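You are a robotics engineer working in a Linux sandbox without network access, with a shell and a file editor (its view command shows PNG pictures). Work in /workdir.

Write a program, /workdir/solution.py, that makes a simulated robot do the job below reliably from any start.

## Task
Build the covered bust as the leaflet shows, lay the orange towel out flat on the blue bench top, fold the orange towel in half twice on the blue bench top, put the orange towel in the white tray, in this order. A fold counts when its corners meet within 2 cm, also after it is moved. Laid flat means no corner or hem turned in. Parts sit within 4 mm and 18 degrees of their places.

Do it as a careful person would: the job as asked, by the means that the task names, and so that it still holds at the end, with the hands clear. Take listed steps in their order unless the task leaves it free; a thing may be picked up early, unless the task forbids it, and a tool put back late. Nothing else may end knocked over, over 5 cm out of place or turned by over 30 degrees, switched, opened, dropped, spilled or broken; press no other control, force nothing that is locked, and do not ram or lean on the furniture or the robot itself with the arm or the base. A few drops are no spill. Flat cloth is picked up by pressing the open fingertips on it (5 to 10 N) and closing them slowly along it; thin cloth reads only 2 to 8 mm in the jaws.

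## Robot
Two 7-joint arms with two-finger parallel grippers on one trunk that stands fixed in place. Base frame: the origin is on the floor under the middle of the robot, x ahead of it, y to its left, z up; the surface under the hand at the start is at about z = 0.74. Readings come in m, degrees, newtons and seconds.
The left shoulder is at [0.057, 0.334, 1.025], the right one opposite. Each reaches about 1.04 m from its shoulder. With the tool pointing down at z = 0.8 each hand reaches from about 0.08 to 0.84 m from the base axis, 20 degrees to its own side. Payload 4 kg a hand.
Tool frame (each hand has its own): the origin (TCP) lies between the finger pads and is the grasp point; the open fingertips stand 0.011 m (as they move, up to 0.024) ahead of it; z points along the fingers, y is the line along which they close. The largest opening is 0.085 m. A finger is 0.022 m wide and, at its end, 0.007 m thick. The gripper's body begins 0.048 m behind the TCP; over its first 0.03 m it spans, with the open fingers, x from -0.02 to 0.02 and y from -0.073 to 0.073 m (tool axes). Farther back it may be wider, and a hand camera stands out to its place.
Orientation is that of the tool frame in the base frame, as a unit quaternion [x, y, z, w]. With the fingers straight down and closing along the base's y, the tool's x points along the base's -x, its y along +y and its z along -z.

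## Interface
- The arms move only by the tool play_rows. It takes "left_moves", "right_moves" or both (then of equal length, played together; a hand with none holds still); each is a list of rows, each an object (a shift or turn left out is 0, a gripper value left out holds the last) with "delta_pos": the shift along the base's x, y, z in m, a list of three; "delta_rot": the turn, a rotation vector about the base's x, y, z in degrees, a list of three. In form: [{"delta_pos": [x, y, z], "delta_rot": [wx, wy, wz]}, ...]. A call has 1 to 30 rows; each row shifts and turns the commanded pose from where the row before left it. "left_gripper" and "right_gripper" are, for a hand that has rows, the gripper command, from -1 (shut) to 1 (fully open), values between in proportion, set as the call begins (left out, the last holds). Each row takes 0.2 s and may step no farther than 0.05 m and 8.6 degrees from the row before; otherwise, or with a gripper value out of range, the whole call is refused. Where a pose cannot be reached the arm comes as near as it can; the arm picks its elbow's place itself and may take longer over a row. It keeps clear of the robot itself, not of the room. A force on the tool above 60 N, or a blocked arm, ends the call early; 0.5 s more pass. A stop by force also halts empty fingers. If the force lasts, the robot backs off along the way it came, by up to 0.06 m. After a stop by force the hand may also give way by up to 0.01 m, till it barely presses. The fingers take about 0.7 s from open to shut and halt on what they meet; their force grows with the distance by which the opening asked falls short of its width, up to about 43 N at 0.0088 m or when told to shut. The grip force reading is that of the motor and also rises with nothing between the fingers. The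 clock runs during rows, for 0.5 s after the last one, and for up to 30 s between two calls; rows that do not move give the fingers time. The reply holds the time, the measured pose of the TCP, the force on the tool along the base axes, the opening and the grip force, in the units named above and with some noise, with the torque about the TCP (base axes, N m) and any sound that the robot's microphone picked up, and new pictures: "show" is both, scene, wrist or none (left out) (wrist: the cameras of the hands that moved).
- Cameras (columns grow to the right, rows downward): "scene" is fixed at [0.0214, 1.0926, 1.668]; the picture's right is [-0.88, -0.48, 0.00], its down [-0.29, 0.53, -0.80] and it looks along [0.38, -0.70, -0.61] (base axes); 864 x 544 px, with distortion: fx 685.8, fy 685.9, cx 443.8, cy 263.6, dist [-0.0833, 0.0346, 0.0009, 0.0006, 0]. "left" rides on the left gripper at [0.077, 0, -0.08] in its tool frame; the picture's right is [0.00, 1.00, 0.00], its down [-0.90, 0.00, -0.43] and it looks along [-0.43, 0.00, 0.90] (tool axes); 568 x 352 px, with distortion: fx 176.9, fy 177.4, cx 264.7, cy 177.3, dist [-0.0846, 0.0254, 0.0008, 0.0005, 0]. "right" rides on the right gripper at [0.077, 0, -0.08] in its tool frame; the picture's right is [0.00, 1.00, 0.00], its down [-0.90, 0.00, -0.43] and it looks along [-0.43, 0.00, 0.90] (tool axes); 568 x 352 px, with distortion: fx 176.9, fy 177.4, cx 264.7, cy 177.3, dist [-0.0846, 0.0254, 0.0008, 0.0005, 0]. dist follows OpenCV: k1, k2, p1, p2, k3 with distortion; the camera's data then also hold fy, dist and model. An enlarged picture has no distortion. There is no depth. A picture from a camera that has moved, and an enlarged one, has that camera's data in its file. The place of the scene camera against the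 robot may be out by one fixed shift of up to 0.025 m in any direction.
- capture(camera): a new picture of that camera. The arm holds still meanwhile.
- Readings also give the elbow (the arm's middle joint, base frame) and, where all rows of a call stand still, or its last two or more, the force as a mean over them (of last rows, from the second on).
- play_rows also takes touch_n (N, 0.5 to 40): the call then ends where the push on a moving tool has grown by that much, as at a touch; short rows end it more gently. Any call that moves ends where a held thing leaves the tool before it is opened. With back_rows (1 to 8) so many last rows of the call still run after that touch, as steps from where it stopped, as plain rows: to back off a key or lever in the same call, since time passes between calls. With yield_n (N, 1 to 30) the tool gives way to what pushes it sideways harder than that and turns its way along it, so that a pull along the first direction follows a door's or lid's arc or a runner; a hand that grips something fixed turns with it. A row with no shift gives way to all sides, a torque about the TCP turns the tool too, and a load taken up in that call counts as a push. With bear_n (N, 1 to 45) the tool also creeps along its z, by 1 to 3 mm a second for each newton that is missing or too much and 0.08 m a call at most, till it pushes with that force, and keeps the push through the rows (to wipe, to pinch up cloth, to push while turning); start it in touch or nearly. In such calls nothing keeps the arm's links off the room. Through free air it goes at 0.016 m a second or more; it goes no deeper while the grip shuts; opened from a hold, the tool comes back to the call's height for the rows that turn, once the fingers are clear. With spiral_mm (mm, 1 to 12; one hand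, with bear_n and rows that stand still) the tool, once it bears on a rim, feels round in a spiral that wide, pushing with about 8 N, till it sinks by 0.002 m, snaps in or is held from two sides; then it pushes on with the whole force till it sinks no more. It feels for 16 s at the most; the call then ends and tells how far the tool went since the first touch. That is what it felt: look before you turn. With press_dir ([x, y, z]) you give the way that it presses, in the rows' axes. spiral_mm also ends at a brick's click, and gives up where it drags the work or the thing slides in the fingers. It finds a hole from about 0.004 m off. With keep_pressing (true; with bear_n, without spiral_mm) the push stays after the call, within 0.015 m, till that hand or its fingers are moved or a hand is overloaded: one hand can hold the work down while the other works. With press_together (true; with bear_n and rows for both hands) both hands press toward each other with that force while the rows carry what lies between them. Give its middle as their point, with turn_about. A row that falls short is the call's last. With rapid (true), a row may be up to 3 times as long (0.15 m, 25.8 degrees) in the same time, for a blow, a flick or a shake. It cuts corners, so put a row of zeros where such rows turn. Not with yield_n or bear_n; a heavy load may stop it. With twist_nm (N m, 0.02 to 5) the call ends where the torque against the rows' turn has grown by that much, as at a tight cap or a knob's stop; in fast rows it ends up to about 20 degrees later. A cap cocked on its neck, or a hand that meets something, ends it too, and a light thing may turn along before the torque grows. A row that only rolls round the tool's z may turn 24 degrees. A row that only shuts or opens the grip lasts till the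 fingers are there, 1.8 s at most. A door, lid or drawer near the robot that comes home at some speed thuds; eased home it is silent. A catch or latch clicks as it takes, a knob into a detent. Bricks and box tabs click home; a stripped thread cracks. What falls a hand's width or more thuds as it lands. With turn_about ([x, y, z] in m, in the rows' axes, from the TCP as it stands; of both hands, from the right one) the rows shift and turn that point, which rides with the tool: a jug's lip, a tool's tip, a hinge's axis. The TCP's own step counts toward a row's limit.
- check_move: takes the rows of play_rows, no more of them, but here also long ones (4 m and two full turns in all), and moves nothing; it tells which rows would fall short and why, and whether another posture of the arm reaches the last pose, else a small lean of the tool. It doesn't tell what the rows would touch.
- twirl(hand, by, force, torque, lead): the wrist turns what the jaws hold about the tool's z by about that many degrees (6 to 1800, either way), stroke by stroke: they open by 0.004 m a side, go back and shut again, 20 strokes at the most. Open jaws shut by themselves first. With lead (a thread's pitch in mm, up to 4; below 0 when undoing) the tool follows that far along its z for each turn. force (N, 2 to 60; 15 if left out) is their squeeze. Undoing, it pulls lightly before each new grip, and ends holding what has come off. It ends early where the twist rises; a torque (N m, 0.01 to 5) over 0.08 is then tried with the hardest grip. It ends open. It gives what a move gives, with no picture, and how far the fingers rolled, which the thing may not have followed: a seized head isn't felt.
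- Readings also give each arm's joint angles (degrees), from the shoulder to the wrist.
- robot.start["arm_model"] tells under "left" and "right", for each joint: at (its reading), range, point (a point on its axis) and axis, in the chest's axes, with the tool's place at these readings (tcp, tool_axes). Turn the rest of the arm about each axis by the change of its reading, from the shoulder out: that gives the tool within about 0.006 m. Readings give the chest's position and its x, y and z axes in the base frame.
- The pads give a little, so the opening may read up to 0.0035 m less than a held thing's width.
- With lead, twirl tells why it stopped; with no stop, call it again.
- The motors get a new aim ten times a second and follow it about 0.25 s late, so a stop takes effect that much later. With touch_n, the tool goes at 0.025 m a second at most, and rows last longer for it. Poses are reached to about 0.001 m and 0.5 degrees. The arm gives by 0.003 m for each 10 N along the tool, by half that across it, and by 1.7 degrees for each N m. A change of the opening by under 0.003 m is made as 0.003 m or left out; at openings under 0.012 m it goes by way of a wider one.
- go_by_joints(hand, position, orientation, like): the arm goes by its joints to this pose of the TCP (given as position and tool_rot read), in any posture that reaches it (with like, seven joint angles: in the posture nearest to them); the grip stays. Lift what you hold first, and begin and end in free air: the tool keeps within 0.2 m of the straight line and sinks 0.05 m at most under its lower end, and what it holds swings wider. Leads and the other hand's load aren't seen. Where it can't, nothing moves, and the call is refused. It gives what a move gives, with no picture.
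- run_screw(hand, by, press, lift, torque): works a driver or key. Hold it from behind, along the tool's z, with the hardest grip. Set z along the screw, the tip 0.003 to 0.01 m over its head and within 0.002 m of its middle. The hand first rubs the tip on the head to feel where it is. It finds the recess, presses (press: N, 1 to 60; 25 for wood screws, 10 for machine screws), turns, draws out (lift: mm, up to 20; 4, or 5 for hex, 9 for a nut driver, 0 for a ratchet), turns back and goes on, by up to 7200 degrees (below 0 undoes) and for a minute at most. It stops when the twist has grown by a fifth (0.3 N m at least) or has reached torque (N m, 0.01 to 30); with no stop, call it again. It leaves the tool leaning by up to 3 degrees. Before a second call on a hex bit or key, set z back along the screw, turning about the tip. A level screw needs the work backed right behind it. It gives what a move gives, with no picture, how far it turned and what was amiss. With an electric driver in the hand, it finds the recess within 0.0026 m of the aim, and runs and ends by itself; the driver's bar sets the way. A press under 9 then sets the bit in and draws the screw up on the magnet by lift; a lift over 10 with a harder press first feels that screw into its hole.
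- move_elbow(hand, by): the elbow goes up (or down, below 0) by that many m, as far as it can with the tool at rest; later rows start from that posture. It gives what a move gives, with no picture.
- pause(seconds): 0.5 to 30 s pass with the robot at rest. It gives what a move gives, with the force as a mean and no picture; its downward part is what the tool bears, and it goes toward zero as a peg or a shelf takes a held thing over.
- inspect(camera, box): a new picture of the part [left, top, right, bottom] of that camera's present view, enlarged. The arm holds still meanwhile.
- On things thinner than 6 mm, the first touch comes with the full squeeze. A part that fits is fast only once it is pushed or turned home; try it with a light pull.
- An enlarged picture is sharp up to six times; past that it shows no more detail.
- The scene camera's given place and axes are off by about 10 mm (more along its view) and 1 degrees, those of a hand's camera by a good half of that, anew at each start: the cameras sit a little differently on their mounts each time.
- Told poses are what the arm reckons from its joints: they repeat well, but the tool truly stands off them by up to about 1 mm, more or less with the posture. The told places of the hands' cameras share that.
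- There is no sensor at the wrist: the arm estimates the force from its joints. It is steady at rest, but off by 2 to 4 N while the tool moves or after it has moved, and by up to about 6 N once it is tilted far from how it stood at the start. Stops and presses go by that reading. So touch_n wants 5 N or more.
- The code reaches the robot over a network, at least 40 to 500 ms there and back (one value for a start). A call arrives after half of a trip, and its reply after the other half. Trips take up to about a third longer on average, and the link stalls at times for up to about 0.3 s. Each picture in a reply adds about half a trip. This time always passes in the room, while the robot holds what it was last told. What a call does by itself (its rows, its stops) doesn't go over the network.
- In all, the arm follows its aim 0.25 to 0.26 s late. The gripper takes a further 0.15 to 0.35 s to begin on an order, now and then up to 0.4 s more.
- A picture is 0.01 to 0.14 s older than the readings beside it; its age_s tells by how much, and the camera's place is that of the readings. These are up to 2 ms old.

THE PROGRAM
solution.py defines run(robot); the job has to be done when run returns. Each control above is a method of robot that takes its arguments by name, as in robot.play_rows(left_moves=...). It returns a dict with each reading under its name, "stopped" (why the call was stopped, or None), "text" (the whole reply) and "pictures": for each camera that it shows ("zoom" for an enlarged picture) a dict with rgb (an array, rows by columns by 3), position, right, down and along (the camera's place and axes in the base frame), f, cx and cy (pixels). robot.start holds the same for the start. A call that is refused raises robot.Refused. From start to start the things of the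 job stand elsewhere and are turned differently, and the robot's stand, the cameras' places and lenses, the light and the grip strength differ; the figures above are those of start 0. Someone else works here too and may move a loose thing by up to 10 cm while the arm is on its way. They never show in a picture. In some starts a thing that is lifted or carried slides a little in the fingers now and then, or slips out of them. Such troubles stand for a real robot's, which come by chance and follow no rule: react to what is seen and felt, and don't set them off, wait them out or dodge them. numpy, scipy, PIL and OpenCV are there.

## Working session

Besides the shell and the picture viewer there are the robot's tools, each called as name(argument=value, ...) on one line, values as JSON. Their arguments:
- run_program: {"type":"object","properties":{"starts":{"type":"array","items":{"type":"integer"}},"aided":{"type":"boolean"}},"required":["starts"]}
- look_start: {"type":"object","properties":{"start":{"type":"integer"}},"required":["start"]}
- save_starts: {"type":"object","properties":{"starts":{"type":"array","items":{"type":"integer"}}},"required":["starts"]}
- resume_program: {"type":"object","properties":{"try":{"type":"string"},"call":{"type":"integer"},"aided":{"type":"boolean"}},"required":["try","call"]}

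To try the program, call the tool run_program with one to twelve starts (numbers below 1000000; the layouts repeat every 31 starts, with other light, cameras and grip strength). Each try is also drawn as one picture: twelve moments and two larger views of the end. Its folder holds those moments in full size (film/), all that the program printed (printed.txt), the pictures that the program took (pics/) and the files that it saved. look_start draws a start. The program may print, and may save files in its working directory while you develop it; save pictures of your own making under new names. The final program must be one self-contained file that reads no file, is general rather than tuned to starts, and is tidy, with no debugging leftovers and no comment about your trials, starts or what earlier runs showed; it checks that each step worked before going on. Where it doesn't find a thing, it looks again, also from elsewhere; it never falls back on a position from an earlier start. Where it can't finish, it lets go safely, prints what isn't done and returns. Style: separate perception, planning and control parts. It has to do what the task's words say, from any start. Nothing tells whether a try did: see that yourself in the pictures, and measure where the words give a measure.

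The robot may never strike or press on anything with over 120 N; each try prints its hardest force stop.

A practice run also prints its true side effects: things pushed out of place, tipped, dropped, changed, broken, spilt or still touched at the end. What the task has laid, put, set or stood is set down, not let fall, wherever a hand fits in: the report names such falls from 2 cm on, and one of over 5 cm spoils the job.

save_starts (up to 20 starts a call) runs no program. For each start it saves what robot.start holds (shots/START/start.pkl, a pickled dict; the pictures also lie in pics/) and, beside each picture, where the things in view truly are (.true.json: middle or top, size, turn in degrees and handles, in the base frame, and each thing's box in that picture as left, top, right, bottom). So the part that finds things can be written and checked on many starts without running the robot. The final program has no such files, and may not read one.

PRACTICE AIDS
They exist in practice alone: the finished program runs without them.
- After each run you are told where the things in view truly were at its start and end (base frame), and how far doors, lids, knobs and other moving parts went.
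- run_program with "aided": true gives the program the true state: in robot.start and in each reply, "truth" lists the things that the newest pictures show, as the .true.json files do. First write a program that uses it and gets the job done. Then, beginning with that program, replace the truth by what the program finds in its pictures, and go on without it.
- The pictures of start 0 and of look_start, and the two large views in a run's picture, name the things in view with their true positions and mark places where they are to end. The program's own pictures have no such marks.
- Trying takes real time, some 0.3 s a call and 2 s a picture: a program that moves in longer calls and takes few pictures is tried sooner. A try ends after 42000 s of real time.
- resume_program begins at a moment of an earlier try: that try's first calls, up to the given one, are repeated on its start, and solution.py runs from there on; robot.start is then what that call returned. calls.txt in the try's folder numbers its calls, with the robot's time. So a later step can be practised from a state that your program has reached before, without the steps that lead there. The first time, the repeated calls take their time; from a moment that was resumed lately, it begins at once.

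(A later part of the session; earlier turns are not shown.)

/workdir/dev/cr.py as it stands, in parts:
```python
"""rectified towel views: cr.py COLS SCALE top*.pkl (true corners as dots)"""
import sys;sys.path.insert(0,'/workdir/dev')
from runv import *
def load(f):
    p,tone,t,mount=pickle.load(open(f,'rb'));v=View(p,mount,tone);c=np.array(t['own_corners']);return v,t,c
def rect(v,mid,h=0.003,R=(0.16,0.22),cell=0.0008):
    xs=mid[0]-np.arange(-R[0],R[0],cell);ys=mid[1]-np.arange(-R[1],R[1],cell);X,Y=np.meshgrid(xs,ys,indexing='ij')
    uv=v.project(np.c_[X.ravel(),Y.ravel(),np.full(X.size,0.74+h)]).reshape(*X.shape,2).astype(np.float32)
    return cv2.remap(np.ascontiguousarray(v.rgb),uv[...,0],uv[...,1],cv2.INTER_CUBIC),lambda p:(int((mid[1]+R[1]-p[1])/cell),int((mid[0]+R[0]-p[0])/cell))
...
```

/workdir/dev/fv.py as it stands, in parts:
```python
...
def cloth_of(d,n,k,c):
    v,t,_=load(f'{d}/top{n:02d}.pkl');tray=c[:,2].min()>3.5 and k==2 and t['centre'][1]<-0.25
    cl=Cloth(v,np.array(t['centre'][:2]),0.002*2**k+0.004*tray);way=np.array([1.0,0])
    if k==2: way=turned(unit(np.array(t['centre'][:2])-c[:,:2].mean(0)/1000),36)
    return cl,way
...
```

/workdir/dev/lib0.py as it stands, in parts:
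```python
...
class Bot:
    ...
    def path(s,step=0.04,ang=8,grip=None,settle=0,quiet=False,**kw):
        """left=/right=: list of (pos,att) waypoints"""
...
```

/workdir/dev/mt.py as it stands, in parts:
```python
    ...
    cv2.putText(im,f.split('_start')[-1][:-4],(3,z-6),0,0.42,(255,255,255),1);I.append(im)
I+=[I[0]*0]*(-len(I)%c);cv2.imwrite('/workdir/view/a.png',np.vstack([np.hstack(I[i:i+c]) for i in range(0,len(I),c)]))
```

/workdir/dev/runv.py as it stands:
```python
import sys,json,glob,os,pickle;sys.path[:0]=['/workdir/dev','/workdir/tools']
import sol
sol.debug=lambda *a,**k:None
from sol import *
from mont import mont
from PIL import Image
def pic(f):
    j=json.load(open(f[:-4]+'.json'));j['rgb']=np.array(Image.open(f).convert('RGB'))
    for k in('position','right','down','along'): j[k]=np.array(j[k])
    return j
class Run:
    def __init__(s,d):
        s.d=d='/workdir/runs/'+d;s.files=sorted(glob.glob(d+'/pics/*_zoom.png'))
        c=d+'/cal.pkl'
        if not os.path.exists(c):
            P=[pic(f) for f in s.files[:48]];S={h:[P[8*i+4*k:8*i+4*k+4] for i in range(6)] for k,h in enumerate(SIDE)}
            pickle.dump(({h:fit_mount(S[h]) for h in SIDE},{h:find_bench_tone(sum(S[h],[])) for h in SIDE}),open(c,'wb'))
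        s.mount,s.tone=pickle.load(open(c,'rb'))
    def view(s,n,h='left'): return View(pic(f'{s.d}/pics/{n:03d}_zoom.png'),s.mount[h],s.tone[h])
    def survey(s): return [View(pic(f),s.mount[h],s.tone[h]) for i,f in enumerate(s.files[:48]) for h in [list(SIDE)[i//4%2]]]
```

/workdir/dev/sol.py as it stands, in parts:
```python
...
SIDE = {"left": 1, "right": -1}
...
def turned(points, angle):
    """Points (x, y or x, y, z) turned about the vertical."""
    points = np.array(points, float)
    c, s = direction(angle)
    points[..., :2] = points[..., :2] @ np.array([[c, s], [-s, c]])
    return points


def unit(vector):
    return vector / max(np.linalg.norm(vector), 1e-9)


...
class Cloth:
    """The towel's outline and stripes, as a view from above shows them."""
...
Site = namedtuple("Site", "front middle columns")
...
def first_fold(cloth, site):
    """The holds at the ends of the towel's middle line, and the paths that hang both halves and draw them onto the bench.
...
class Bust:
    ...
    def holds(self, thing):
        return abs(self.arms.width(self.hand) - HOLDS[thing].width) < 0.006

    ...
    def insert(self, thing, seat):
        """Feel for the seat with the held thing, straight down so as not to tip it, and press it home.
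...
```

run_program(starts=[31,32,33,34,35,36,38,43,44,55,58,60], aided=true)

```text
start 31: the program ran to its end; ended at 1116 s after 560 calls; force stops 0; side effects: none; picture: runs/108_start31/film.png
truly, at the start (base frame, m): walnut plinth middle [0.505, 0.332, 0.761], turned -121.0 degrees; grey bust neck middle [0.436, 0.429, 0.772], turned 59.0 degrees; grey bust head middle [0.427, 0.18, 0.773], turned -22.0 degrees; clear dust cover middle [0.668, 0.507, 0.825], turned 28.0 degrees; orange towel middle [0.556, -0.039, 0.758], its own corners [[0.532, 0.002, 0.741], [0.645, 0.035, 0.761], [0.614, -0.051, 0.775], [0.482, -0.156, 0.741]], 30% lying open; white tray top [0.56, -0.37, 0.744], turned -90.0 degrees; bust stand middle [0.665, 0.29, 0.757], turned -90.0 degrees; white tray middle [0.56, -0.37, 0.755], turned -90.0 degrees; leaflet middle [0.894, -0.023, 0.873], turned -91.0 degrees
truly, at the end (base frame, m): walnut plinth middle [0.665, 0.267, 0.781], turned -91.0 degrees; grey bust neck middle [0.665, 0.272, 0.814], turned -91.0 degrees; grey bust head middle [0.665, 0.299, 0.863], turned -91.0 degrees; clear dust cover middle [0.666, 0.289, 0.839], turned 27.0 degrees; orange towel middle [0.526, 0.004, 0.744], its own corners [[0.393, -0.171, 0.741], [0.661, -0.177, 0.741], [0.658, 0.174, 0.743], [0.424, 0.152, 0.782]], 89% lying open; blue bench top top [0.72, 0.0, 0.74], turned -90.0 degrees; white tray top [0.56, -0.37, 0.744], turned -90.0 degrees; white tray middle [0.56, -0.37, 0.755], turned -90.0 degrees; bust stand middle [0.665, 0.29, 0.757], turned -90.0 degrees

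start 32: the program ran to its end; ended at 1113 s after 564 calls; force stops 0; side effects: none; picture: runs/108_start32/film.png
truly, at the start (base frame, m): walnut plinth middle [0.424, 0.153, 0.761], turned -116.0 degrees; grey bust neck middle [0.521, 0.388, 0.772], turned -122.0 degrees; grey bust head middle [0.532, 0.096, 0.773], turned 123.0 degrees; clear dust cover middle [0.708, 0.323, 0.825], turned -138.0 degrees; orange towel middle [0.571, -0.214, 0.759], its own corners [[0.532, -0.182, 0.741], [0.63, -0.111, 0.754], [0.62, -0.21, 0.769], [0.516, -0.348, 0.741]], 30% lying open; blue bench top top [0.72, -0.15, 0.74], turned -90.0 degrees; white tray top [0.56, -0.52, 0.744], turned -90.0 degrees; bust stand middle [0.665, 0.14, 0.757], turned -90.0 degrees; leaflet middle [0.876, -0.218, 0.873], turned -78.0 degrees; white tray middle [0.56, -0.52, 0.755], turned -90.0 degrees
truly, at the end (base frame, m): walnut plinth middle [0.665, 0.118, 0.781], turned -91.0 degrees; grey bust neck middle [0.665, 0.124, 0.814], turned -91.0 degrees; grey bust head middle [0.665, 0.15, 0.863], turned -90.0 degrees; clear dust cover middle [0.666, 0.138, 0.839], turned -139.0 degrees; orange towel middle [0.616, -0.177, 0.743], its own corners [[0.568, 0.013, 0.744], [0.551, 0.013, 0.741], [0.537, -0.365, 0.741], [0.568, -0.363, 0.746]], 52% lying open; blue bench top top [0.72, -0.15, 0.74], turned -90.0 degrees; white tray top [0.561, -0.523, 0.744], turned -89.0 degrees; white tray middle [0.561, -0.523, 0.755], turned -89.0 degrees

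start 33: the program ran to its end; ended at 942 s after 441 calls; force stops 0; side effects: none; picture: runs/108_start33/film.png
truly, at the start (base frame, m): walnut plinth middle [0.529, 0.041, 0.761], turned 63.0 degrees; grey bust neck middle [0.482, -0.082, 0.772], turned -139.0 degrees; grey bust head middle [0.544, 0.184, 0.773], turned 48.0 degrees; clear dust cover middle [0.771, 0.335, 0.825], turned -172.0 degrees; orange towel middle [0.677, -0.173, 0.76], its own corners [[0.634, -0.127, 0.743], [0.724, -0.065, 0.76], [0.81, -0.209, 0.753], [0.608, -0.3, 0.741]], 32% lying open; blue bench top top [0.77, -0.15, 0.74], turned -90.0 degrees; white tray top [0.61, -0.52, 0.744], turned -90.0 degrees; white tray middle [0.61, -0.52, 0.755], turned -90.0 degrees; bust stand middle [0.715, 0.14, 0.757], turned -90.0 degrees; leaflet middle [0.92, -0.25, 0.873], turned -73.0 degrees
truly, at the end (base frame, m): walnut plinth middle [0.715, 0.118, 0.781], turned 89.0 degrees; grey bust neck middle [0.716, 0.123, 0.814], turned -93.0 degrees; grey bust head middle [0.717, 0.149, 0.863], turned -91.0 degrees; clear dust cover middle [0.715, 0.138, 0.839], turned -172.0 degrees; orange towel middle [0.594, -0.529, 0.748], its own corners [[0.51, -0.6, 0.745], [0.506, -0.589, 0.748], [0.502, -0.593, 0.755], [0.508, -0.587, 0.767]], 27% lying open; blue bench top top [0.77, -0.15, 0.74], turned -90.0 degrees; white tray top [0.611, -0.524, 0.744], turned -90.0 degrees

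start 34: the program ran to its end; ended at 1092 s after 560 calls; force stops 0; side effects: none; picture: runs/108_start34/film.png
truly, at the start (base frame, m): walnut plinth middle [0.504, 0.395, 0.761], turned -114.0 degrees; grey bust neck middle [0.469, 0.294, 0.772], turned 137.0 degrees; grey bust head middle [0.494, 0.187, 0.773], turned 116.0 degrees; clear dust cover middle [0.636, 0.362, 0.825], turned -97.0 degrees; orange towel middle [0.568, -0.152, 0.757], its own corners [[0.524, -0.119, 0.741], [0.623, -0.063, 0.752], [0.652, -0.154, 0.789], [0.509, -0.29, 0.741]], 34% lying open; blue bench top top [0.72, -0.1, 0.74], turned -90.0 degrees; white tray top [0.56, -0.47, 0.744], turned -90.0 degrees; bust stand middle [0.665, 0.19, 0.757], turned -90.0 degrees
truly, at the end (base frame, m): walnut plinth middle [0.666, 0.167, 0.781], turned 179.0 degrees; grey bust neck middle [0.666, 0.172, 0.814], turned -93.0 degrees; grey bust head middle [0.667, 0.198, 0.863], turned -91.0 degrees; clear dust cover middle [0.664, 0.188, 0.839], turned -101.0 degrees; orange towel middle [0.485, -0.116, 0.751], its own corners [[0.487, 0.002, 0.747], [0.476, 0.016, 0.741], [0.647, -0.142, 0.744], [0.473, -0.292, 0.741]], 54% lying open; blue bench top top [0.72, -0.1, 0.74], turned -90.0 degrees; white tray top [0.56, -0.473, 0.744], turned -90.0 degrees; white tray middle [0.56, -0.473, 0.755], turned -90.0 degrees

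start 35: the program ran to its end; ended at 1421 s after 745 calls; force stops 0; side effects: bu neck on the floor; picture: runs/108_start35/film.png
truly, at the start (base frame, m): walnut plinth middle [0.52, 0.414, 0.761], turned 36.0 degrees; grey bust neck middle [0.529, 0.272, 0.772], turned 62.0 degrees; grey bust head middle [0.59, 0.171, 0.773], turned 95.0 degrees; clear dust cover middle [0.729, 0.473, 0.825], turned -143.0 degrees; orange towel middle [0.665, -0.068, 0.759], its own corners [[0.633, -0.01, 0.741], [0.769, -0.004, 0.756], [0.706, -0.095, 0.756], [0.555, -0.162, 0.741]], 31% lying open; blue bench top top [0.77, -0.05, 0.74], turned -90.0 degrees; white tray top [0.61, -0.42, 0.744], turned -90.0 degrees; bust stand middle [0.715, 0.24, 0.757], turned -90.0 degrees; white tray middle [0.61, -0.42, 0.755], turned -90.0 degrees
truly, at the end (base frame, m): walnut plinth middle [0.716, 0.218, 0.781], turned -1.0 degrees; grey bust neck middle [-0.423, 0.996, 0.016], turned 53.0 degrees; grey bust head middle [0.771, 0.029, 0.754], turned 112.0 degrees; clear dust cover middle [0.729, 0.473, 0.825], turned -143.0 degrees; orange towel middle [0.564, -0.099, 0.742], its own corners [[0.433, 0.095, 0.741], [0.688, 0.057, 0.741], [0.696, -0.289, 0.749], [0.421, -0.28, 0.742]], 99% lying open; blue bench top top [0.77, -0.05, 0.74], turned -90.0 degrees; white tray top [0.577, -0.421, 0.744], turned -87.0 degrees; white tray middle [0.577, -0.421, 0.755], turned -87.0 degrees

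start 36: the program ran to its end; ended at 1424 s after 706 calls; force stops 0; side effects: none; picture: runs/108_start36/film.png
truly, at the start (base frame, m): walnut plinth middle [0.495, 0.329, 0.761], turned -165.0 degrees; grey bust neck middle [0.598, 0.328, 0.772], turned -34.0 degrees; grey bust head middle [0.536, 0.19, 0.773], turned 81.0 degrees; clear dust cover middle [0.644, 0.464, 0.825], turned -102.0 degrees; orange towel middle [0.654, -0.065, 0.758], its own corners [[0.619, -0.019, 0.741], [0.747, 0.034, 0.756], [0.72, -0.073, 0.77], [0.588, -0.175, 0.741]], 32% lying open; blue bench top top [0.77, -0.05, 0.74], turned -90.0 degrees; white tray top [0.61, -0.42, 0.744], turned -90.0 degrees; bust stand middle [0.715, 0.24, 0.757], turned -90.0 degrees
truly, at the end (base frame, m): walnut plinth middle [0.716, 0.217, 0.781], turned -92.0 degrees; grey bust neck middle [0.716, 0.222, 0.814], turned -92.0 degrees; grey bust head middle [0.717, 0.248, 0.863], turned -93.0 degrees; clear dust cover middle [0.716, 0.239, 0.839], turned -104.0 degrees; orange towel middle [0.498, 0.044, 0.742], its own corners [[0.422, -0.141, 0.741], [0.417, -0.132, 0.741], [0.452, 0.237, 0.748], [0.459, 0.229, 0.747]], 52% lying open; blue bench top top [0.77, -0.05, 0.74], turned -90.0 degrees; white tray top [0.61, -0.423, 0.744], turned -89.0 degrees; white tray middle [0.61, -0.423, 0.755], turned -89.0 degrees

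start 38: the program ran to its end; ended at 1062 s after 545 calls; force stops 0; side effects: none; picture: runs/108_start38/film.png
truly, at the start (base frame, m): walnut plinth middle [0.468, 0.316, 0.761], turned -23.0 degrees; grey bust neck middle [0.47, 0.124, 0.772], turned 58.0 degrees; grey bust head middle [0.375, 0.281, 0.773], turned 15.0 degrees; clear dust cover middle [0.48, 0.551, 0.825], turned -32.0 degrees; orange towel middle [0.527, -0.008, 0.758], its own corners [[0.485, 0.047, 0.742], [0.625, 0.079, 0.754], [0.577, -0.034, 0.746], [0.442, -0.11, 0.741]], 31% lying open; blue bench top top [0.67, 0.05, 0.74], turned -90.0 degrees; white tray top [0.51, -0.32, 0.744], turned -90.0 degrees; bust stand middle [0.615, 0.34, 0.757], turned -90.0 degrees; white tray middle [0.51, -0.32, 0.755], turned -90.0 degrees
truly, at the end (base frame, m): walnut plinth middle [0.615, 0.318, 0.781], turned -1.0 degrees; grey bust neck middle [0.614, 0.324, 0.814], turned -88.0 degrees; grey bust head middle [0.614, 0.35, 0.863], turned -91.0 degrees; clear dust cover middle [0.615, 0.34, 0.839], turned -32.0 degrees; orange towel middle [0.525, 0.066, 0.744], its own corners [[0.678, -0.067, 0.742], [0.42, -0.121, 0.743], [0.368, 0.146, 0.741], [0.574, 0.194, 0.746]], 75% lying open; blue bench top top [0.67, 0.05, 0.74], turned -90.0 degrees; white tray top [0.51, -0.32, 0.744], turned -90.0 degrees; white tray middle [0.51, -0.32, 0.755], turned -90.0 degrees; bust stand middle [0.615, 0.34, 0.757], turned -90.0 degrees

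start 43: the program ran to its end; ended at 1157 s after 573 calls; force stops 0; side effects: none; picture: runs/108_start43/film.png
truly, at the start (base frame, m): walnut plinth middle [0.419, 0.492, 0.761], turned -64.0 degrees; grey bust neck middle [0.528, 0.168, 0.772], turned 89.0 degrees; grey bust head middle [0.481, 0.315, 0.773], turned -29.0 degrees; clear dust cover middle [0.592, 0.48, 0.825], turned -163.0 degrees; orange towel middle [0.557, -0.023, 0.758], its own corners [[0.512, 0.022, 0.741], [0.629, 0.066, 0.753], [0.609, -0.052, 0.789], [0.476, -0.15, 0.741]], 32% lying open; blue bench top top [0.67, 0.0, 0.74], turned -90.0 degrees; white tray top [0.51, -0.37, 0.744], turned -90.0 degrees; bust stand middle [0.615, 0.29, 0.757], turned -90.0 degrees; white tray middle [0.51, -0.37, 0.755], turned -90.0 degrees; leaflet middle [0.879, -0.113, 0.873], turned -80.0 degrees
truly, at the end (base frame, m): walnut plinth middle [0.616, 0.268, 0.781], turned -91.0 degrees; grey bust neck middle [0.616, 0.274, 0.814], turned -92.0 degrees; grey bust head middle [0.616, 0.3, 0.863], turned -90.0 degrees; clear dust cover middle [0.616, 0.288, 0.839], turned -164.0 degrees; orange towel middle [0.5, -0.372, 0.748], its own corners [[0.419, -0.439, 0.745], [0.407, -0.428, 0.753], [0.404, -0.432, 0.757], [0.415, -0.428, 0.764]], 27% lying open; blue bench top top [0.67, 0.0, 0.74], turned -90.0 degrees; white tray top [0.51, -0.37, 0.744], turned -90.0 degrees; white tray middle [0.51, -0.37, 0.755], turned -90.0 degrees; bust stand middle [0.615, 0.29, 0.757], turned -90.0 degrees

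start 44: the program ran to its end; ended at 1482 s after 786 calls; force stops 7, the hardest at 90 N; side effects: none; picture: runs/108_start44/film.png
truly, at the start (base frame, m): walnut plinth middle [0.518, 0.163, 0.761], turned 136.0 degrees; grey bust neck middle [0.668, 0.194, 0.772], turned -179.0 degrees; grey bust head middle [0.434, 0.306, 0.773], turned -57.0 degrees; clear dust cover middle [0.555, 0.578, 0.825], turned -49.0 degrees; orange towel middle [0.649, 0.035, 0.761], its own corners [[0.603, 0.076, 0.741], [0.726, 0.101, 0.754], [0.687, 0.04, 0.766], [0.551, -0.068, 0.741]], 28% lying open; blue bench top top [0.72, 0.05, 0.74], turned -90.0 degrees; white tray top [0.56, -0.32, 0.744], turned -90.0 degrees; bust stand middle [0.665, 0.34, 0.757], turned -90.0 degrees; white tray middle [0.56, -0.32, 0.755], turned -90.0 degrees
truly, at the end (base frame, m): walnut plinth middle [0.666, 0.317, 0.781], turned 179.0 degrees; grey bust neck middle [0.669, 0.476, 0.756], turned -105.0 degrees; grey bust head middle [0.434, 0.306, 0.773], turned -57.0 degrees; clear dust cover middle [0.573, 0.619, 0.825], turned -41.0 degrees; orange towel middle [0.53, 0.162, 0.751], its own corners [[0.543, -0.004, 0.751], [0.454, 0.044, 0.741], [0.499, 0.346, 0.768], [0.507, 0.263, 0.75]], 44% lying open; blue bench top top [0.72, 0.05, 0.74], turned -90.0 degrees; white tray top [0.56, -0.32, 0.744], turned -90.0 degrees; white tray middle [0.56, -0.32, 0.755], turned -90.0 degrees; bust stand middle [0.665, 0.34, 0.757], turned -90.0 degrees

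start 55: the program ran to its end; ended at 1111 s after 577 calls; force stops 0; side effects: none; picture: runs/108_start55/film.png
truly, at the start (base frame, m): walnut plinth middle [0.489, 0.493, 0.761], turned 112.0 degrees; grey bust neck middle [0.539, 0.383, 0.772], turned -19.0 degrees; grey bust head middle [0.547, 0.192, 0.773], turned 16.0 degrees; clear dust cover middle [0.692, 0.552, 0.825], turned 144.0 degrees; orange towel middle [0.688, 0.005, 0.76], its own corners [[0.649, 0.038, 0.741], [0.744, 0.107, 0.755], [0.741, 0.004, 0.763], [0.633, -0.119, 0.741]], 30% lying open; blue bench top top [0.77, 0.05, 0.74], turned -90.0 degrees; white tray top [0.61, -0.32, 0.744], turned -90.0 degrees; white tray middle [0.61, -0.32, 0.755], turned -90.0 degrees; bust stand middle [0.715, 0.34, 0.757], turned -90.0 degrees
truly, at the end (base frame, m): walnut plinth middle [0.715, 0.318, 0.781], turned 89.0 degrees; grey bust neck middle [0.715, 0.323, 0.814], turned -91.0 degrees; grey bust head middle [0.716, 0.35, 0.863], turned -90.0 degrees; clear dust cover middle [0.715, 0.341, 0.839], turned 143.0 degrees; orange towel middle [0.656, 0.029, 0.743], its own corners [[0.693, -0.178, 0.746], [0.546, -0.129, 0.761], [0.581, 0.236, 0.741], [0.642, 0.193, 0.741]], 67% lying open; blue bench top top [0.77, 0.05, 0.74], turned -90.0 degrees; white tray top [0.586, -0.321, 0.744], turned -89.0 degrees; white tray middle [0.586, -0.321, 0.755], turned -89.0 degrees

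start 58: the program ran to its end; ended at 980 s after 463 calls; force stops 0; side effects: none; picture: runs/108_start58/film.png
truly, at the start (base frame, m): walnut plinth middle [0.465, 0.255, 0.761], turned 93.0 degrees; grey bust neck middle [0.399, 0.422, 0.772], turned 157.0 degrees; grey bust head middle [0.469, 0.158, 0.773], turned -140.0 degrees; clear dust cover middle [0.63, 0.394, 0.825], turned 10.0 degrees; orange towel middle [0.602, -0.122, 0.758], its own corners [[0.559, -0.09, 0.741], [0.659, -0.023, 0.759], [0.657, -0.123, 0.76], [0.537, -0.248, 0.741]], 30% lying open; blue bench top top [0.67, -0.1, 0.74], turned -90.0 degrees; white tray top [0.51, -0.47, 0.744], turned -90.0 degrees; bust stand middle [0.615, 0.19, 0.757], turned -90.0 degrees; leaflet middle [0.819, 0.003, 0.873], turned -97.0 degrees; white tray middle [0.51, -0.47, 0.755], turned -90.0 degrees
truly, at the end (base frame, m): walnut plinth middle [0.616, 0.168, 0.781], turned 89.0 degrees; grey bust neck middle [0.616, 0.174, 0.814], turned -91.0 degrees; grey bust head middle [0.617, 0.199, 0.863], turned -90.0 degrees; clear dust cover middle [0.616, 0.192, 0.839], turned 3.0 degrees; orange towel middle [0.524, -0.471, 0.748], its own corners [[0.427, -0.532, 0.752], [0.435, -0.525, 0.766], [0.437, -0.535, 0.745], [0.429, -0.525, 0.747]], 27% lying open; blue bench top top [0.67, -0.1, 0.74], turned -90.0 degrees; white tray top [0.529, -0.466, 0.744], turned -91.0 degrees; white tray middle [0.529, -0.466, 0.755], turned -91.0 degrees; bust stand middle [0.615, 0.19, 0.757], turned -90.0 degrees

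start 60: the program ran to its end; ended at 692 s after 377 calls; force stops 0; side effects: none; picture: runs/108_start60/film.png
truly, at the start (base frame, m): walnut plinth middle [0.525, 0.295, 0.761], turned -123.0 degrees; grey bust neck middle [0.51, 0.139, 0.772], turned 67.0 degrees; grey bust head middle [0.587, 0.072, 0.773], turned 96.0 degrees; clear dust cover middle [0.663, 0.382, 0.825], turned 149.0 degrees; orange towel middle [0.672, -0.17, 0.757], its own corners [[0.666, -0.112, 0.741], [0.787, -0.132, 0.765], [0.763, -0.285, 0.743], [0.548, -0.243, 0.741]], 34% lying open; blue bench top top [0.82, -0.1, 0.74], turned -90.0 degrees; white tray top [0.66, -0.47, 0.744], turned -90.0 degrees; bust stand middle [0.765, 0.19, 0.757], turned -90.0 degrees; white tray middle [0.66, -0.47, 0.755], turned -90.0 degrees
truly, at the end (base frame, m): walnut plinth middle [0.766, 0.168, 0.781], turned 86.0 degrees; grey bust neck middle [0.766, 0.173, 0.814], turned -96.0 degrees; grey bust head middle [0.769, 0.199, 0.863], turned -97.0 degrees; clear dust cover middle [0.764, 0.191, 0.839], turned 149.0 degrees; orange towel middle [0.65, -0.472, 0.748], its own corners [[0.561, -0.535, 0.761], [0.56, -0.537, 0.755], [0.56, -0.53, 0.746], [0.565, -0.536, 0.745]], 27% lying open; blue bench top top [0.82, -0.1, 0.74], turned -90.0 degrees; white tray top [0.66, -0.47, 0.744], turned -90.0 degrees
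```

```bash
cd /workdir; python3 tools/brief.py 108 31 32 33 34 35 36 38 43 44 55 58 60; grep -h "NEAR\|MOVED" runs/108_start{31,32,33,34,36,38,43,55,58,60}/log.txt | cut -c1-200 | head -40
```

```text
s31: 1:30 T 2:40 SLIP giveup T 3:36 L 4:77 Lf 5:85 Lf 6:90/17 d3 7:93/24 Lf 8:96/6 F1 9:50/14P9 10:51/6P9 L 11:55/7P34 miss 12:55/10P30 miss 13:53/12P31 miss 14:53/11P36 Lf 15:60 S 16:100/8 d3 17:100/8 F1 18:50/15P7 H-0 (2.3) F2 19:26/5S13 Q slide 20:25/7S13 Q slide SLIP 21:26/5S12 Q stow (6.0) 22:27/6S29 T 23:51 L 24:46 S FAIL
s32: 1:30 T 2:71 <white tray> SLIP giveup T 3:56 Lf 4:75 Lf 5:93/64 Lf 6:97/6 F1 7:50/18P23 8:51/16P23 L 9:54/20P46 L 10:56 Lf 11:98/7 F1 SLIP giveup T 12:39 T 13:42 Lf 14:92/42 Lf 15:96/7 d2 16:97/8 d1 17:96/8 Lf 18:100/4 F1 19:49/30P26 20:52/21P27 L 21:58 SLIP Lf 22:99/7 d3 23:98/6 F1 24:49/16P22 H-8 25:52/10P12 L FAIL short
s33: 1:32 T 2:47 <white tray> Lf 3:58 Lf 4:73 Lf 5:77 SLIP T! 6:37cut 7:37 miss 8:35 Lf short 9:84 d2 10:88 d0 11:88 Lf short 12:96/5 F1 13:50/21P17 H-2 (2.9) F2 14:26/4S24 Q slide 15:26/4S24 Q slide SLIP 16:27/4S22 Q stow (4.3) 17:27/5S26 Q DONE
s34: 1:34 T 2:51 <white tray> Lf 3:69 Lf 4:92/38 Lf 5:99/13 d2 6:97/14 d1 7:99/13 Lf 8:100/3 F1 9:49/28P22 10:52/17P21 giveup T 11:35 Lf 12:74 Lf 13:96/8 d2 14:98/6 F1 miss 15:91/9 d0 16:98/9 Lf 17:99/6 F1 18:49/19P17 H-7 short 19:49/21P17 H-6 short 20:49/19P17 H-6 short 21:49/19P17 22:52/7P17 L 23:53/8P25 miss 24:52/12P26 L 25:55 T 26:42 T 27:61 SLIP giveup T FAIL
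s35: 1:31 miss 2:33 T <white tray> 3:50 Lf 4:77 SLIP Lf 5:100/7 F1 miss 6:96/8 d2 7:100/4 F1 8:50/24P19 H4 (2.9) F2 9:27/9S22 T 10:38 miss 11:38 <white tray> <white tray> <white tray> giveup T 12:47 L 13:89/17 d2 14:100/6 F1 15:50/22P41 16:51/20P43 T 17:40 T <white tray> 18:59 S 19:93/21 L 20:99/14 d2 21:100/14 d3 22:99/14 L short 23:97/9 d2 24:99/13 d3 FAIL
s36: 1:32 T <white tray> 2:49 S 3:88 Lf 4:98/11 d3 5:99/12 Lf 6:97/6 d2 7:100/5 F1 8:49/11P6 H4 (2.6) F2 9:27/12S32 T 10:27/10P25 T 11:41 12:41 T 13:44 L 14:56 Lf 15:98/9 d2 16:99/6 F1 17:50/30P23 18:51/19P26 L 19:53/17P46 T 20:50 S 21:92/23 L 22:98/9 d2 23:100/4 F1 miss 24:97/6 F1 25:50/29P13 H6 26:50/34P13 H-0 short 27:50/28P13 H-0 short 28:50/34P13 H-1 short FAIL
s38: 1:31 T 2:71 giveup T 3:34 miss 4:34 miss 5:33 miss 6:33 miss 7:33 miss 8:32 miss 9:32 miss 10:32 miss 11:31 miss 12:31 miss 13:31 miss 14:32 miss 15:31 miss 16:32 miss 17:32 miss 18:32 miss 19:32 miss 20:31 miss 21:29 T 22:38 Lf FAIL
s43: 1:32 Sf 2:58 Lf 3:54 Lf 4:56 miss 5:56 giveup T 6:43 T 7:53 S 8:79 Lf 9:80 Sf 10:79 SLIP T! 11:35cut 12:35 Lf 13:62 Lf 14:98/14 d2 15:99/8 d1 16:98/9 Lf 17:98/8 d2 18:99/9 d3 19:99/9 Lf 20:100/4 F1 21:50/13P18 H3 (3.7) F2 22:26/4S22 Q slide 23:25/6S23 Q slide SLIP 24:27/5S21 Q stow (6.4) FAIL
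s44: 1:28 miss 2:28 miss 3:27 miss 4:27 T 5:47 T 6:58 SLIP giveup T 7:31 T 8:65 S short 9:96/28 Lf 10:83 Lf 11:99/11 d2 12:99/13 d3 13:99/11 Lf 14:100/12 d0 15:100/11 d3 16:98/13 Lf 17:100/22 Lf 18:99/11 d0 19:100/12cut 20:100/13 d2 21:100/6 F1 22:50/19P11 H-1 (2.8) F2 23:27/10S14 T 24:36 giveup T FAIL
s55: 1:30 T <white tray> 2:62 S 3:75 L 4:94/8 d2 5:100/5 F1 6:50/24P15 7:51/14P13 L 8:57/8P44 miss 9:56/9P42 L 10:61 Lf 11:100/5 F1 12:49/27P20 13:51/17P15 Lf 14:43/26P43 SLIP T! 15:31 T 16:44 miss 17:44 L short 18:41 giveup T 19:51 SLIP T! 20:42 T 21:31 SLIP T! 22:22 T 23:35 Lf 24:59 <white tray> <white tray> <white tray> <white tray> L FAIL short
s58: 1:30 T 2:47 T 3:67 <white tray> <white tray> <white tray> miss 4:65 L 5:52 S 6:98/12 d3 7:98/9 <white tray> d0 8:100/11 <white tray> Lf 9:100/4 F1 10:51/18P26 H6 11:51/22P27 H1 (2.7) F2 12:27/4S10 Q slide SLIP 13:27/4S10 Q slide SLIP 14:27/4S10 Q stow (6.0) 15:27/4S23 Q DONE
s60: 1:34 S 2:91/6 d3 3:97/9 d1 4:98/10 Lf short 5:97/20 Lf short 6:100/5 F1 7:50/17P7 H-2 (2.7) F2 8:26/10S27 Q slide 9:26/11S28 Q slide SLIP 10:26/8S27 Q stow (4.2) short 11:27/3S17 Q DONE
  MOVED #170 white tray [ 1. -3.  0.] (array([ 384.5, -171.6,  772.8]), array([118.,  15., -28.])) (array([ 489.4, -374.8,  772.2]), array([-224.,   29.,  -28.]))
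  MOVED #171 white tray [ 1. -4.  0.] (array([ 457.1, -168.1,  766.1]), array([107.,   3.,  -8.])) (array([ 541.4, -377.2,  765.2]), array([-225.,   17.,  -18.]))
  MOVED #172 white tray [ 0. -2.  0.] (array([ 413.6, -111.7,  770.7]), array([101.,   0.,   0.])) (array([ 498.9, -329.8,  770.6]), array([-227.,   -0.,    0.]))
  MOVED #300 white tray [ 0. -2.  0.] (array([ 345.5,  401.4, 1089.7]), array([90., -0., -0.])) (array([ 549.2, -281.6,  827.8]), array([-180.,   -0.,    0.]))
  MOVED #154 white tray [ 0. -2.  0.] (array([ 296.5,  497.5, 1089.6]), array([90., -0., -0.])) (array([ 548. , -180.5,  824.5]), array([-180.,    0.,   -0.]))
  MOVED #552 white tray [-10.   6.   0.] (array([708.4, 124.2, 771.3]), array([272.,   0.,  -0.])) (array([ 657.3, -185.7,  781.8]), array([-105.,   -2.,   -8.]))
  MOVED #553 white tray [-8.  1.  0.] (array([709.4, 124.2, 763.8]), array([272.,  -0.,   0.])) (array([ 656.5, -187.8,  771.3]), array([-105.,   -1.,   -8.]))
  MOVED #554 white tray [-7. -3.  0.] (array([705.3, 123.7, 764.7]), array([272.,  -0.,  -0.])) (array([ 649.2, -185.7,  768.2]), array([-105.,   -2.,   -8.]))
  MOVED #555 white tray [ 1. -3.  0.] (array([700.6, 123.5, 765.3]), array([272.,  -0.,   0.])) (array([ 647.1, -185.3,  766.9]), array([-105.,   -2.,   -8.]))
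  MOVED #285 white tray [13. 14.  0.] (array([ 346.4, -124.1,  771. ]), array([113.,  -0.,  -0.])) (array([ 449.5, -327.1,  779.7]), array([-226.,    6.,   -6.]))
  MOVED #287 white tray [3. 4. 0.] (array([ 352. , -122.5,  764.8]), array([113.,   1.,   0.])) (array([ 449.9, -324.5,  773.9]), array([-226.,    6.,   -6.]))
  MOVED #288 white tray [ 1. -8.  0.] (array([ 356.4, -121. ,  765.7]), array([114.,   0.,   0.])) (array([ 453.5, -321.5,  772.1]), array([-226.,    6.,   -6.]))
  MOVED #355 white tray [ 1. -2.  0.] (array([645.7,  18.3, 812.7]), array([90., -0., -0.])) (array([ 645.7, -337.6,  811.3]), array([-90.,   0.,   0.]))
  MOVED #371 white tray [ 1. -4.  0.] (array([533.6,  11.3, 784.2]), array([90., -0., -0.])) (array([ 534.5, -330.4,  786.3]), array([-270.,   -0.,    0.]))
  NEAR #450 right -12 at [ 627.8 -468.9  776. ] [-91.9  -0.2  -0.1] ['fold_and_stow', 'stow', 'let_go', 'follow']
```

```bash
cd /workdir && for s in 35 44; do echo == $s; sed '/BUST DONE/q' runs/108_start$s/log.txt | grep -v "as much as was asked\|^#.* bare\|probe\|pressed\|surveyed\| nose\| peg " | cut -c1-190 | sed 's/| w.*//' | tail -n +8 | head -70; done
```

```text
== 35
#79 t108 seated plinth 1.00 
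#81 t111 sight neck true-est [1.  0.6] z 0 yaw -1.5 tilt 0 
#81 t111 grasp [0. 0. 0.] gap 0.033 
#87 t126 gripped 
  STOP 127.3 stopped in row 5 (left hand): the held thing left the tool
#88 t127 carried False 
#88 t127 LOST 
#91 t131 sight stand true-est [-0.6  0.7] z 0 yaw 90.0 tilt 0 
#91 t131 seated plinth 1.00 
#93 t134 sight neck None 
#95 t137 sight neck None 
#135 t196 fallen [459.3 265.5] (array([-99.6,  -7.5,   4.8]), array([483.5, 271.5, 763.7])) neck true-est [-7.4  5.7] z -13 yaw -89.0 tilt 87 
#136 t196 righting (array([0.4, 0.3, 0.8]), array([10. , 23.6,  4.2])) (array([0.5, 0.5, 0.8]), array([171.5,  61.2, -16.3])) 0.03918277852576736 
#140 t215 righting grip 
  SHORT left hand out of reach, approached as far as the arm can: row 12 (row 12: joint 4, 7 at its end (1 is at the shoulder); short by 0.006 m and 6.0 degrees)
#142 t221 righting set [ -41.8 -142.4   58.9] 
  SHORT left hand out of reach, approached as far as the arm can: row 1 (row 1: joint 4, 7 at its end (1 is at the shoulder); short by 0.006 m and 0.0 degrees)
#146 t228 sight neck None 
#148 t230 sight neck None 
#187 t280 fallen [588.7 173.7] None neck true-est [-1008.    827.2] z -749 yaw -127.0 tilt 95 
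#196 t298 fallen [917.2 567.2] None neck true-est [-1336.5   433.7] z -749 yaw -127.0 tilt 95 
#235 t351 fallen [588.8 175.8] None neck true-est [-1008.1   825.2] z -749 yaw -127.0 tilt 95 
#243 t366 fallen [949.3 -11.6] None neck true-est [-1368.6  1012.6] z -749 yaw -127.0 tilt 95 
#282 t420 fallen [588.9 172.5] None neck true-est [-1008.2   828.5] z -749 yaw -127.0 tilt 95 
#291 t438 fallen [948.3 -17. ] None neck true-est [-1367.6  1018. ] z -749 yaw -127.0 tilt 95 
#330 t492 fallen [589.2 174.7] None neck true-est [-1008.5   826.3] z -749 yaw -127.0 tilt 95 
#340 t511 fallen [945.2 -21.3] None neck true-est [-1364.4  1022.2] z -749 yaw -127.0 tilt 95 
BUST FAILED the neck was not found upright
#340 BUST DONE
== 44
#79 t112 seated plinth 1.00 
#81 t114 sight neck true-est [-0.1  1. ] z 0 yaw -2.2 tilt 0 
#81 t114 grasp [0. 0. 0.] gap 0.033 
#86 t126 gripped 
  STOP 127.9 stopped in row 5 (left hand): the held thing left the tool
#87 t128 carried False 
#87 t128 LOST 
#90 t132 sight stand true-est [-0.1  1. ] z 0 yaw 90.0 tilt 0 
#90 t132 seated plinth 1.00 
#92 t134 sight neck None 
#94 t137 sight neck None 
#127 t171 sight neck None 
#129 t173 sight neck None 
#138 t192 fallen [437.1 301.1] None neck true-est [ 254.3 -157.3] z -6 yaw 42.0 tilt 94 
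#146 t210 fallen [692.3 153.8] (array([ 66.8, -73.9,  -8.9]), array([669.9, 166.7, 760.3])) neck true-est [ -0.9 -10. ] z -6 yaw 42.0 tilt 94 
#147 t210 righting (array([0.7, 0.2, 0.8]), array([10. , 23.6,  4.2])) (array([0.5, 0.5, 0.8]), array([261.9,  -3.4, -23.8])) 0.05652017439457585 
#151 t229 righting grip 
  STOP 237.4 stopped in row 5 (left hand): the held thing left the tool
#154 t237 righting set [  90.  -199.3  120.4] 
#158 t245 sight neck None 
#160 t247 sight neck None 
#193 t280 sight neck None 
#195 t282 sight neck None 
#203 t299 fallen [519.8 189.7] (array([-79.3,  60.5,  -6.5]), array([542.6, 183.5, 759.3])) neck true-est [-3.1 13.3] z -6 yaw -127.0 tilt 94 
#204 t299 righting (array([0.5, 0.2, 0.8]), array([140. ,  27.6, -23.1])) (array([0.5, 0.6, 0.8]), array([292.1,  24.6, -52.3])) 0.03870361095970358 
#208 t316 righting grip 
  STOP 325.8 stopped in row 12 (left hand): the force on the tool passed its limit at 67 N (the readings are from after the stop)
#211 t326 righting set [  5.  -12.8 109. ] 
#215 t333 sight neck None 
#217 t335 sight neck None 
#250 t375 sight neck None 
#252 t378 sight neck None 
#261 t396 fallen [436.7 302.2] None neck true-est [230.7 167.8] z -9 yaw 75.0 tilt 95 
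#269 t413 fallen [682.  473.8] (array([-96.2,  26.1,  -8. ]), array([698.7, 460.4, 759.4])) neck true-est [-14.6  -3.8] z -9 yaw 75.0 tilt 95 
#270 t413 righting (array([0.7, 0.5, 0.8]), array([150.,  52., -30.])) (array([0.5, 0.6, 0.8]), array([274.5,  18.3, -32.6])) 0.0409031918551057 
  STOP 425.4 stopped in row 16 (left hand): the force on the tool passed its limit at 90 N (the readings are from after the stop)
  STOP 426.9 stopped in row 2 (left hand): the force on the tool passed its limit at 86 N (the readings are from after the stop)
#305 t462 sight neck None 
#307 t465 sight neck None 
#316 t484 fallen [436.9 301. ] None neck true-est [230.5 169. ] z -9 yaw 75.0 tilt 95 
#324 t501 fallen [682.  473.8] (array([-96.2,  26.1,  -7.5]), array([698.9, 460.5, 759.2])) neck true-est [-14.6  -3.8] z -9 yaw 75.0 tilt 95 
#325 t501 righting (array([0.7, 0.5, 0.8]), array([150.,  52., -30.])) (array([0.5, 0.5, 0.8]), array([273.6,  17.8, -32.6])) 0.03987672896214768 
  STOP 512.5 stopped in row 16 (left hand): the force on the tool passed its limit at 79 N (the readings are from after the stop)
  STOP 514.0 stopped in row 2 (left hand): the force on the tool passed its limit at 75 N (the readings are from after the stop)
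#360 t550 sight neck None 
#362 t552 sight neck None 
#372 t572 fallen [436.8 301.1] None neck true-est [230.6 168.9] z -9 yaw 75.0 tilt 95 
#380 t589 fallen [681.7 473.8] (array([-96.3,  26.1,  -6.4]), array([698.7, 460.5, 758.9])) neck true-est [-14.3  -3.8] z -9 yaw 75.0 tilt 95 
#381 t589 righting (array([0.7, 0.5, 0.8]), array([150. ,  41.6, -24. ])) (array([0.5, 0.5, 0.8]), array([302.2,  37.8, -29. ])) 0.041081006861002675 
  STOP 600.3 stopped in row 14 (left hand): the force on the tool passed its limit at 68 N (the readings are from after the stop)
  STOP 602.0 stopped in row 2 (left hand): the force on the tool passed its limit at 68 N (the readings are from after the stop)
BUST FAILED the neck was not found upright
#383 BUST DONE
```

```bash
cd /workdir && for s in 31 32 33 34 36 43 55 58 60; do ls runs/108_start$s/s*F1lift_left.png | sed 's/.*start//' | tr '\n' ' '; done; echo; python3 - <<'E'
import glob,cv2,numpy as np,sys,os
sys.path.insert(0,'/workdir/dev')
from cr import *
rows=[]
for s,n in((31,8),(31,17),(32,6),(32,18),(33,12),(34,8)):
    d=f'/workdir/runs/108_start{s}/';R=[]
    for tag in('F1pinch_left','F1lift_left','F1pinch_right','F1lift_right'):
        im=cv2.imread(glob.glob(d+f's{n:02d}_*{tag}.png')[0]);h,w=im.shape[:2];m=min(h,w);R.append(cv2.resize(im[(h-m)//2:(h+m)//2,(w-m)//2:(w+m)//2],(220,220),interpolation=cv2.INTER_AREA))
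    v,t,c=load(d+f'top{n+1:02d}.pkl');im,px=rect(v,t['centre'],0.005,R=(0.11,0.22),cell=0.001)
    for p in c: cv2.circle(im,px(p),2,(0,255,0),-1)
    im=cv2.resize(np.ascontiguousarray(im[...,::-1]),(440,220));cv2.putText(im,f'{s}:{n}',(3,14),0,0.5,(0,255,255),1);rows.append(np.hstack(R+[im]))
cv2.imwrite('/workdir/view/a.png',np.vstack(rows))
E
cat dev/cr.py | head -30
```

```text
31/s08_03_F1lift_left.png 31/s17_07_F1lift_left.png 32/s06_03_F1lift_left.png 32/s11_07_F1lift_left.png 32/s18_11_F1lift_left.png 32/s23_15_F1lift_left.png 33/s12_03_F1lift_left.png 34/s08_03_F1lift_left.png 34/s17_07_F1lift_left.png 36/s07_03_F1lift_left.png 36/s16_08_F1lift_left.png 36/s24_12_F1lift_left.png 43/s20_03_F1lift_left.png 55/s05_03_F1lift_left.png 55/s11_07_F1lift_left.png 58/s09_03_F1lift_left.png 60/s06_03_F1lift_left.png 
"""rectified towel views: cr.py COLS SCALE top*.pkl (true corners as dots)"""
import sys;sys.path.insert(0,'/workdir/dev')
from runv import *
def load(f):
    p,tone,t,mount=pickle.load(open(f,'rb'));v=View(p,mount,tone);c=np.array(t['own_corners']);return v,t,c
def rect(v,mid,h=0.003,R=(0.16,0.22),cell=0.0008):
    xs=mid[0]-np.arange(-R[0],R[0],cell);ys=mid[1]-np.arange(-R[1],R[1],cell);X,Y=np.meshgrid(xs,ys,indexing='ij')
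    uv=v.project(np.c_[X.ravel(),Y.ravel(),np.full(X.size,0.74+h)]).reshape(*X.shape,2).astype(np.float32)
    return cv2.remap(np.ascontiguousarray(v.rgb),uv[...,0],uv[...,1],cv2.INTER_CUBIC),lambda p:(int((mid[1]+R[1]-p[1])/cell),int((mid[0]+R[0]-p[0])/cell))
if __name__=='__main__':
    ims=[]
    for f in sys.argv[3:]:
        v,t,c=load(f);im,px=rect(v,t['centre'],R=eval(os.environ.get('R','(0.16,0.22)')))
        for p in c: cv2.circle(im,px(p),2,(0,255,0),-1)
        cv2.putText(im,f.split('/')[-2][4:]+f[-6:-4],(3,14),0,0.5,(255,255,0),1);ims.append(im)
    mont(ims,int(sys.argv[1]),scale=float(sys.argv[2]))
```

View /workdir/view/a.png

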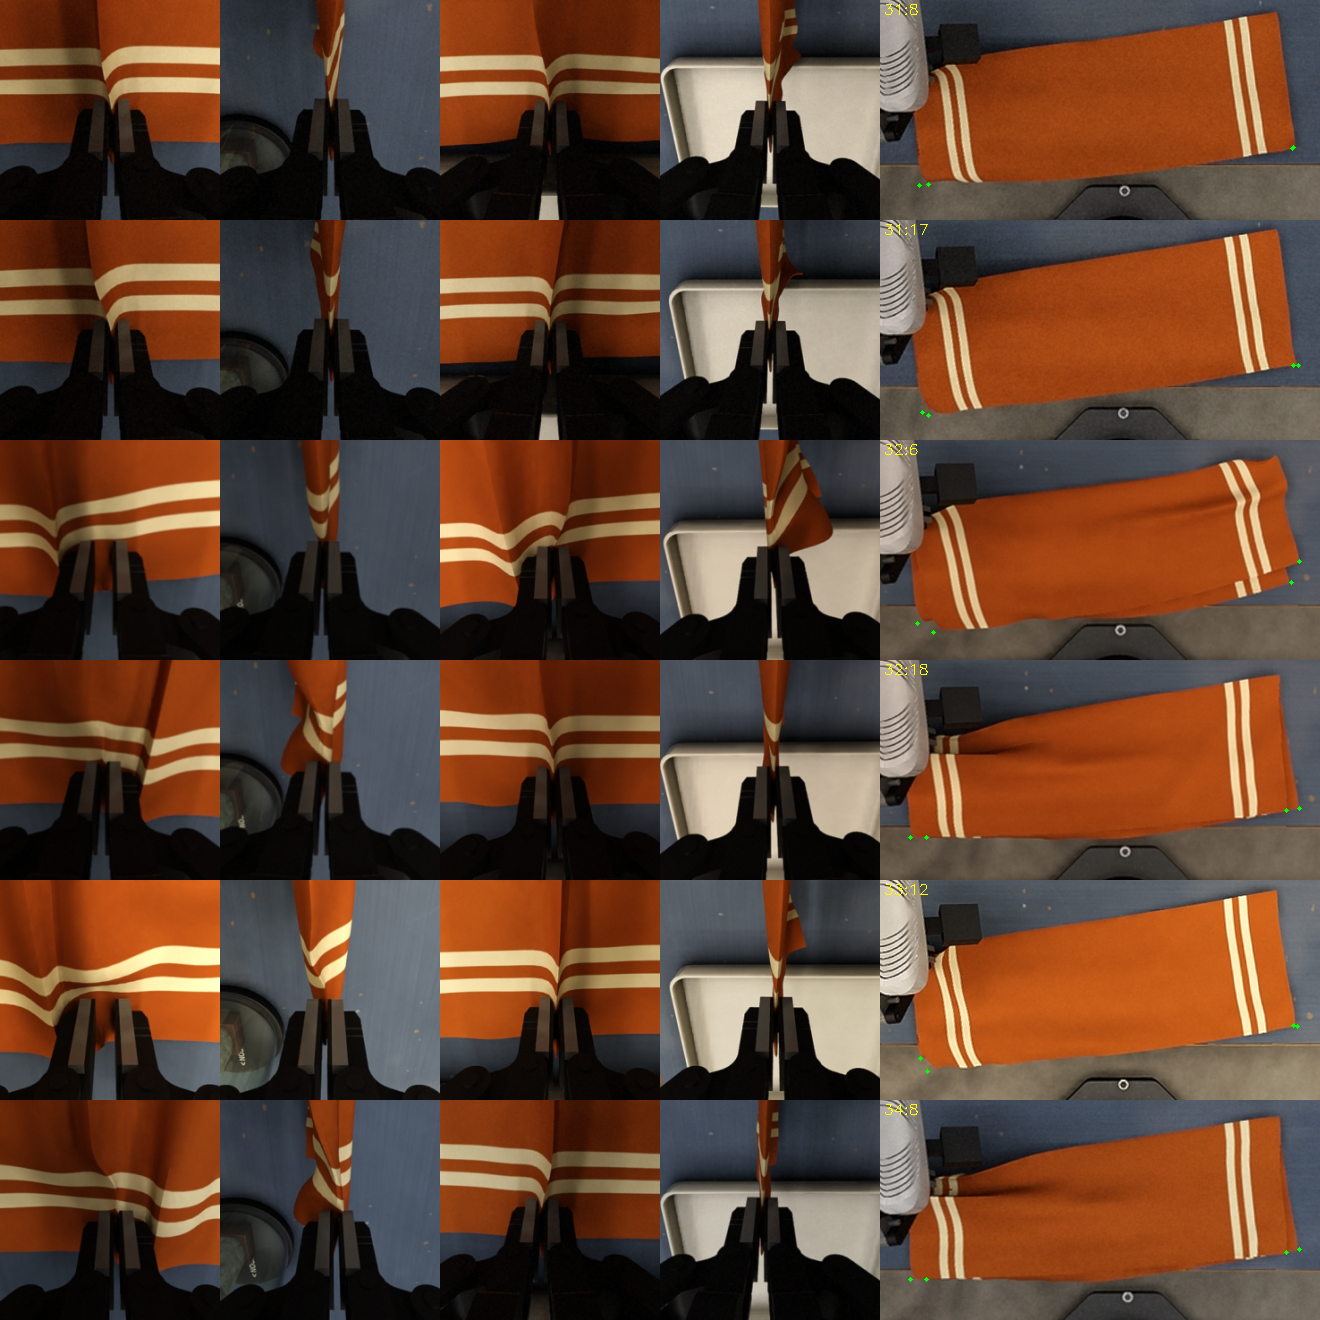

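```bash
cd /workdir && cat > dev/f1.py <<'E'
import glob,cv2,numpy as np,sys,os,re
sys.path.insert(0,'/workdir/dev')
from cr import *
ims=[]
for f in sorted(glob.glob(f'/workdir/runs/{sys.argv[1]}_start*/s*F1pinch_*.png')):
    d,b=os.path.split(f);n=int(b[1:3]);h=b.split('_')[-1][:-4];s=d.split('start')[-1]
    v,t,c=load(d+f'/top{n:02d}.pkl');cl=Cloth(v,np.array(t['centre']));holds,_=first_fold(cl,Site(0.3,0,np.zeros((0,4))))
    o=c[np.argsort(-SIDE[h]*c[:,1])[:2]];o=o[np.argsort(o[:,0])];u=unit((o[1]-o[0])[:2]);p=holds[h][0].spot-o[:,:2].mean(0)
    off=1000*p@u;ins=1000*abs(p@turned(u,90));L=1000*np.linalg.norm(o[1]-o[0])
    im=cv2.imread(f);H,W=im.shape[:2];m=min(H,W);im=cv2.resize(im[(H-m)//2:(H+m)//2,(W-m)//2:(W+m)//2],(200,200),interpolation=cv2.INTER_AREA)[10:170]
    if h=='right': im=im[:,::-1]
    im=np.ascontiguousarray(im);cv2.putText(im,f'{s}:{n}{h[0]} o{off:+.1f} i{ins:.0f} L{L:.0f}',(2,154),0,0.45,(255,255,255),1);ims.append((off,im))
I=[i for _,i in sorted(ims,key=lambda x:x[0])];c=7;I+=[I[0]*0]*(-len(I)%c);cv2.imwrite('/workdir/view/a.png',np.vstack([np.hstack(I[i:i+c]) for i in range(0,len(I),c)]))
E
python3 dev/f1.py 108
```

```text
(no output)
```

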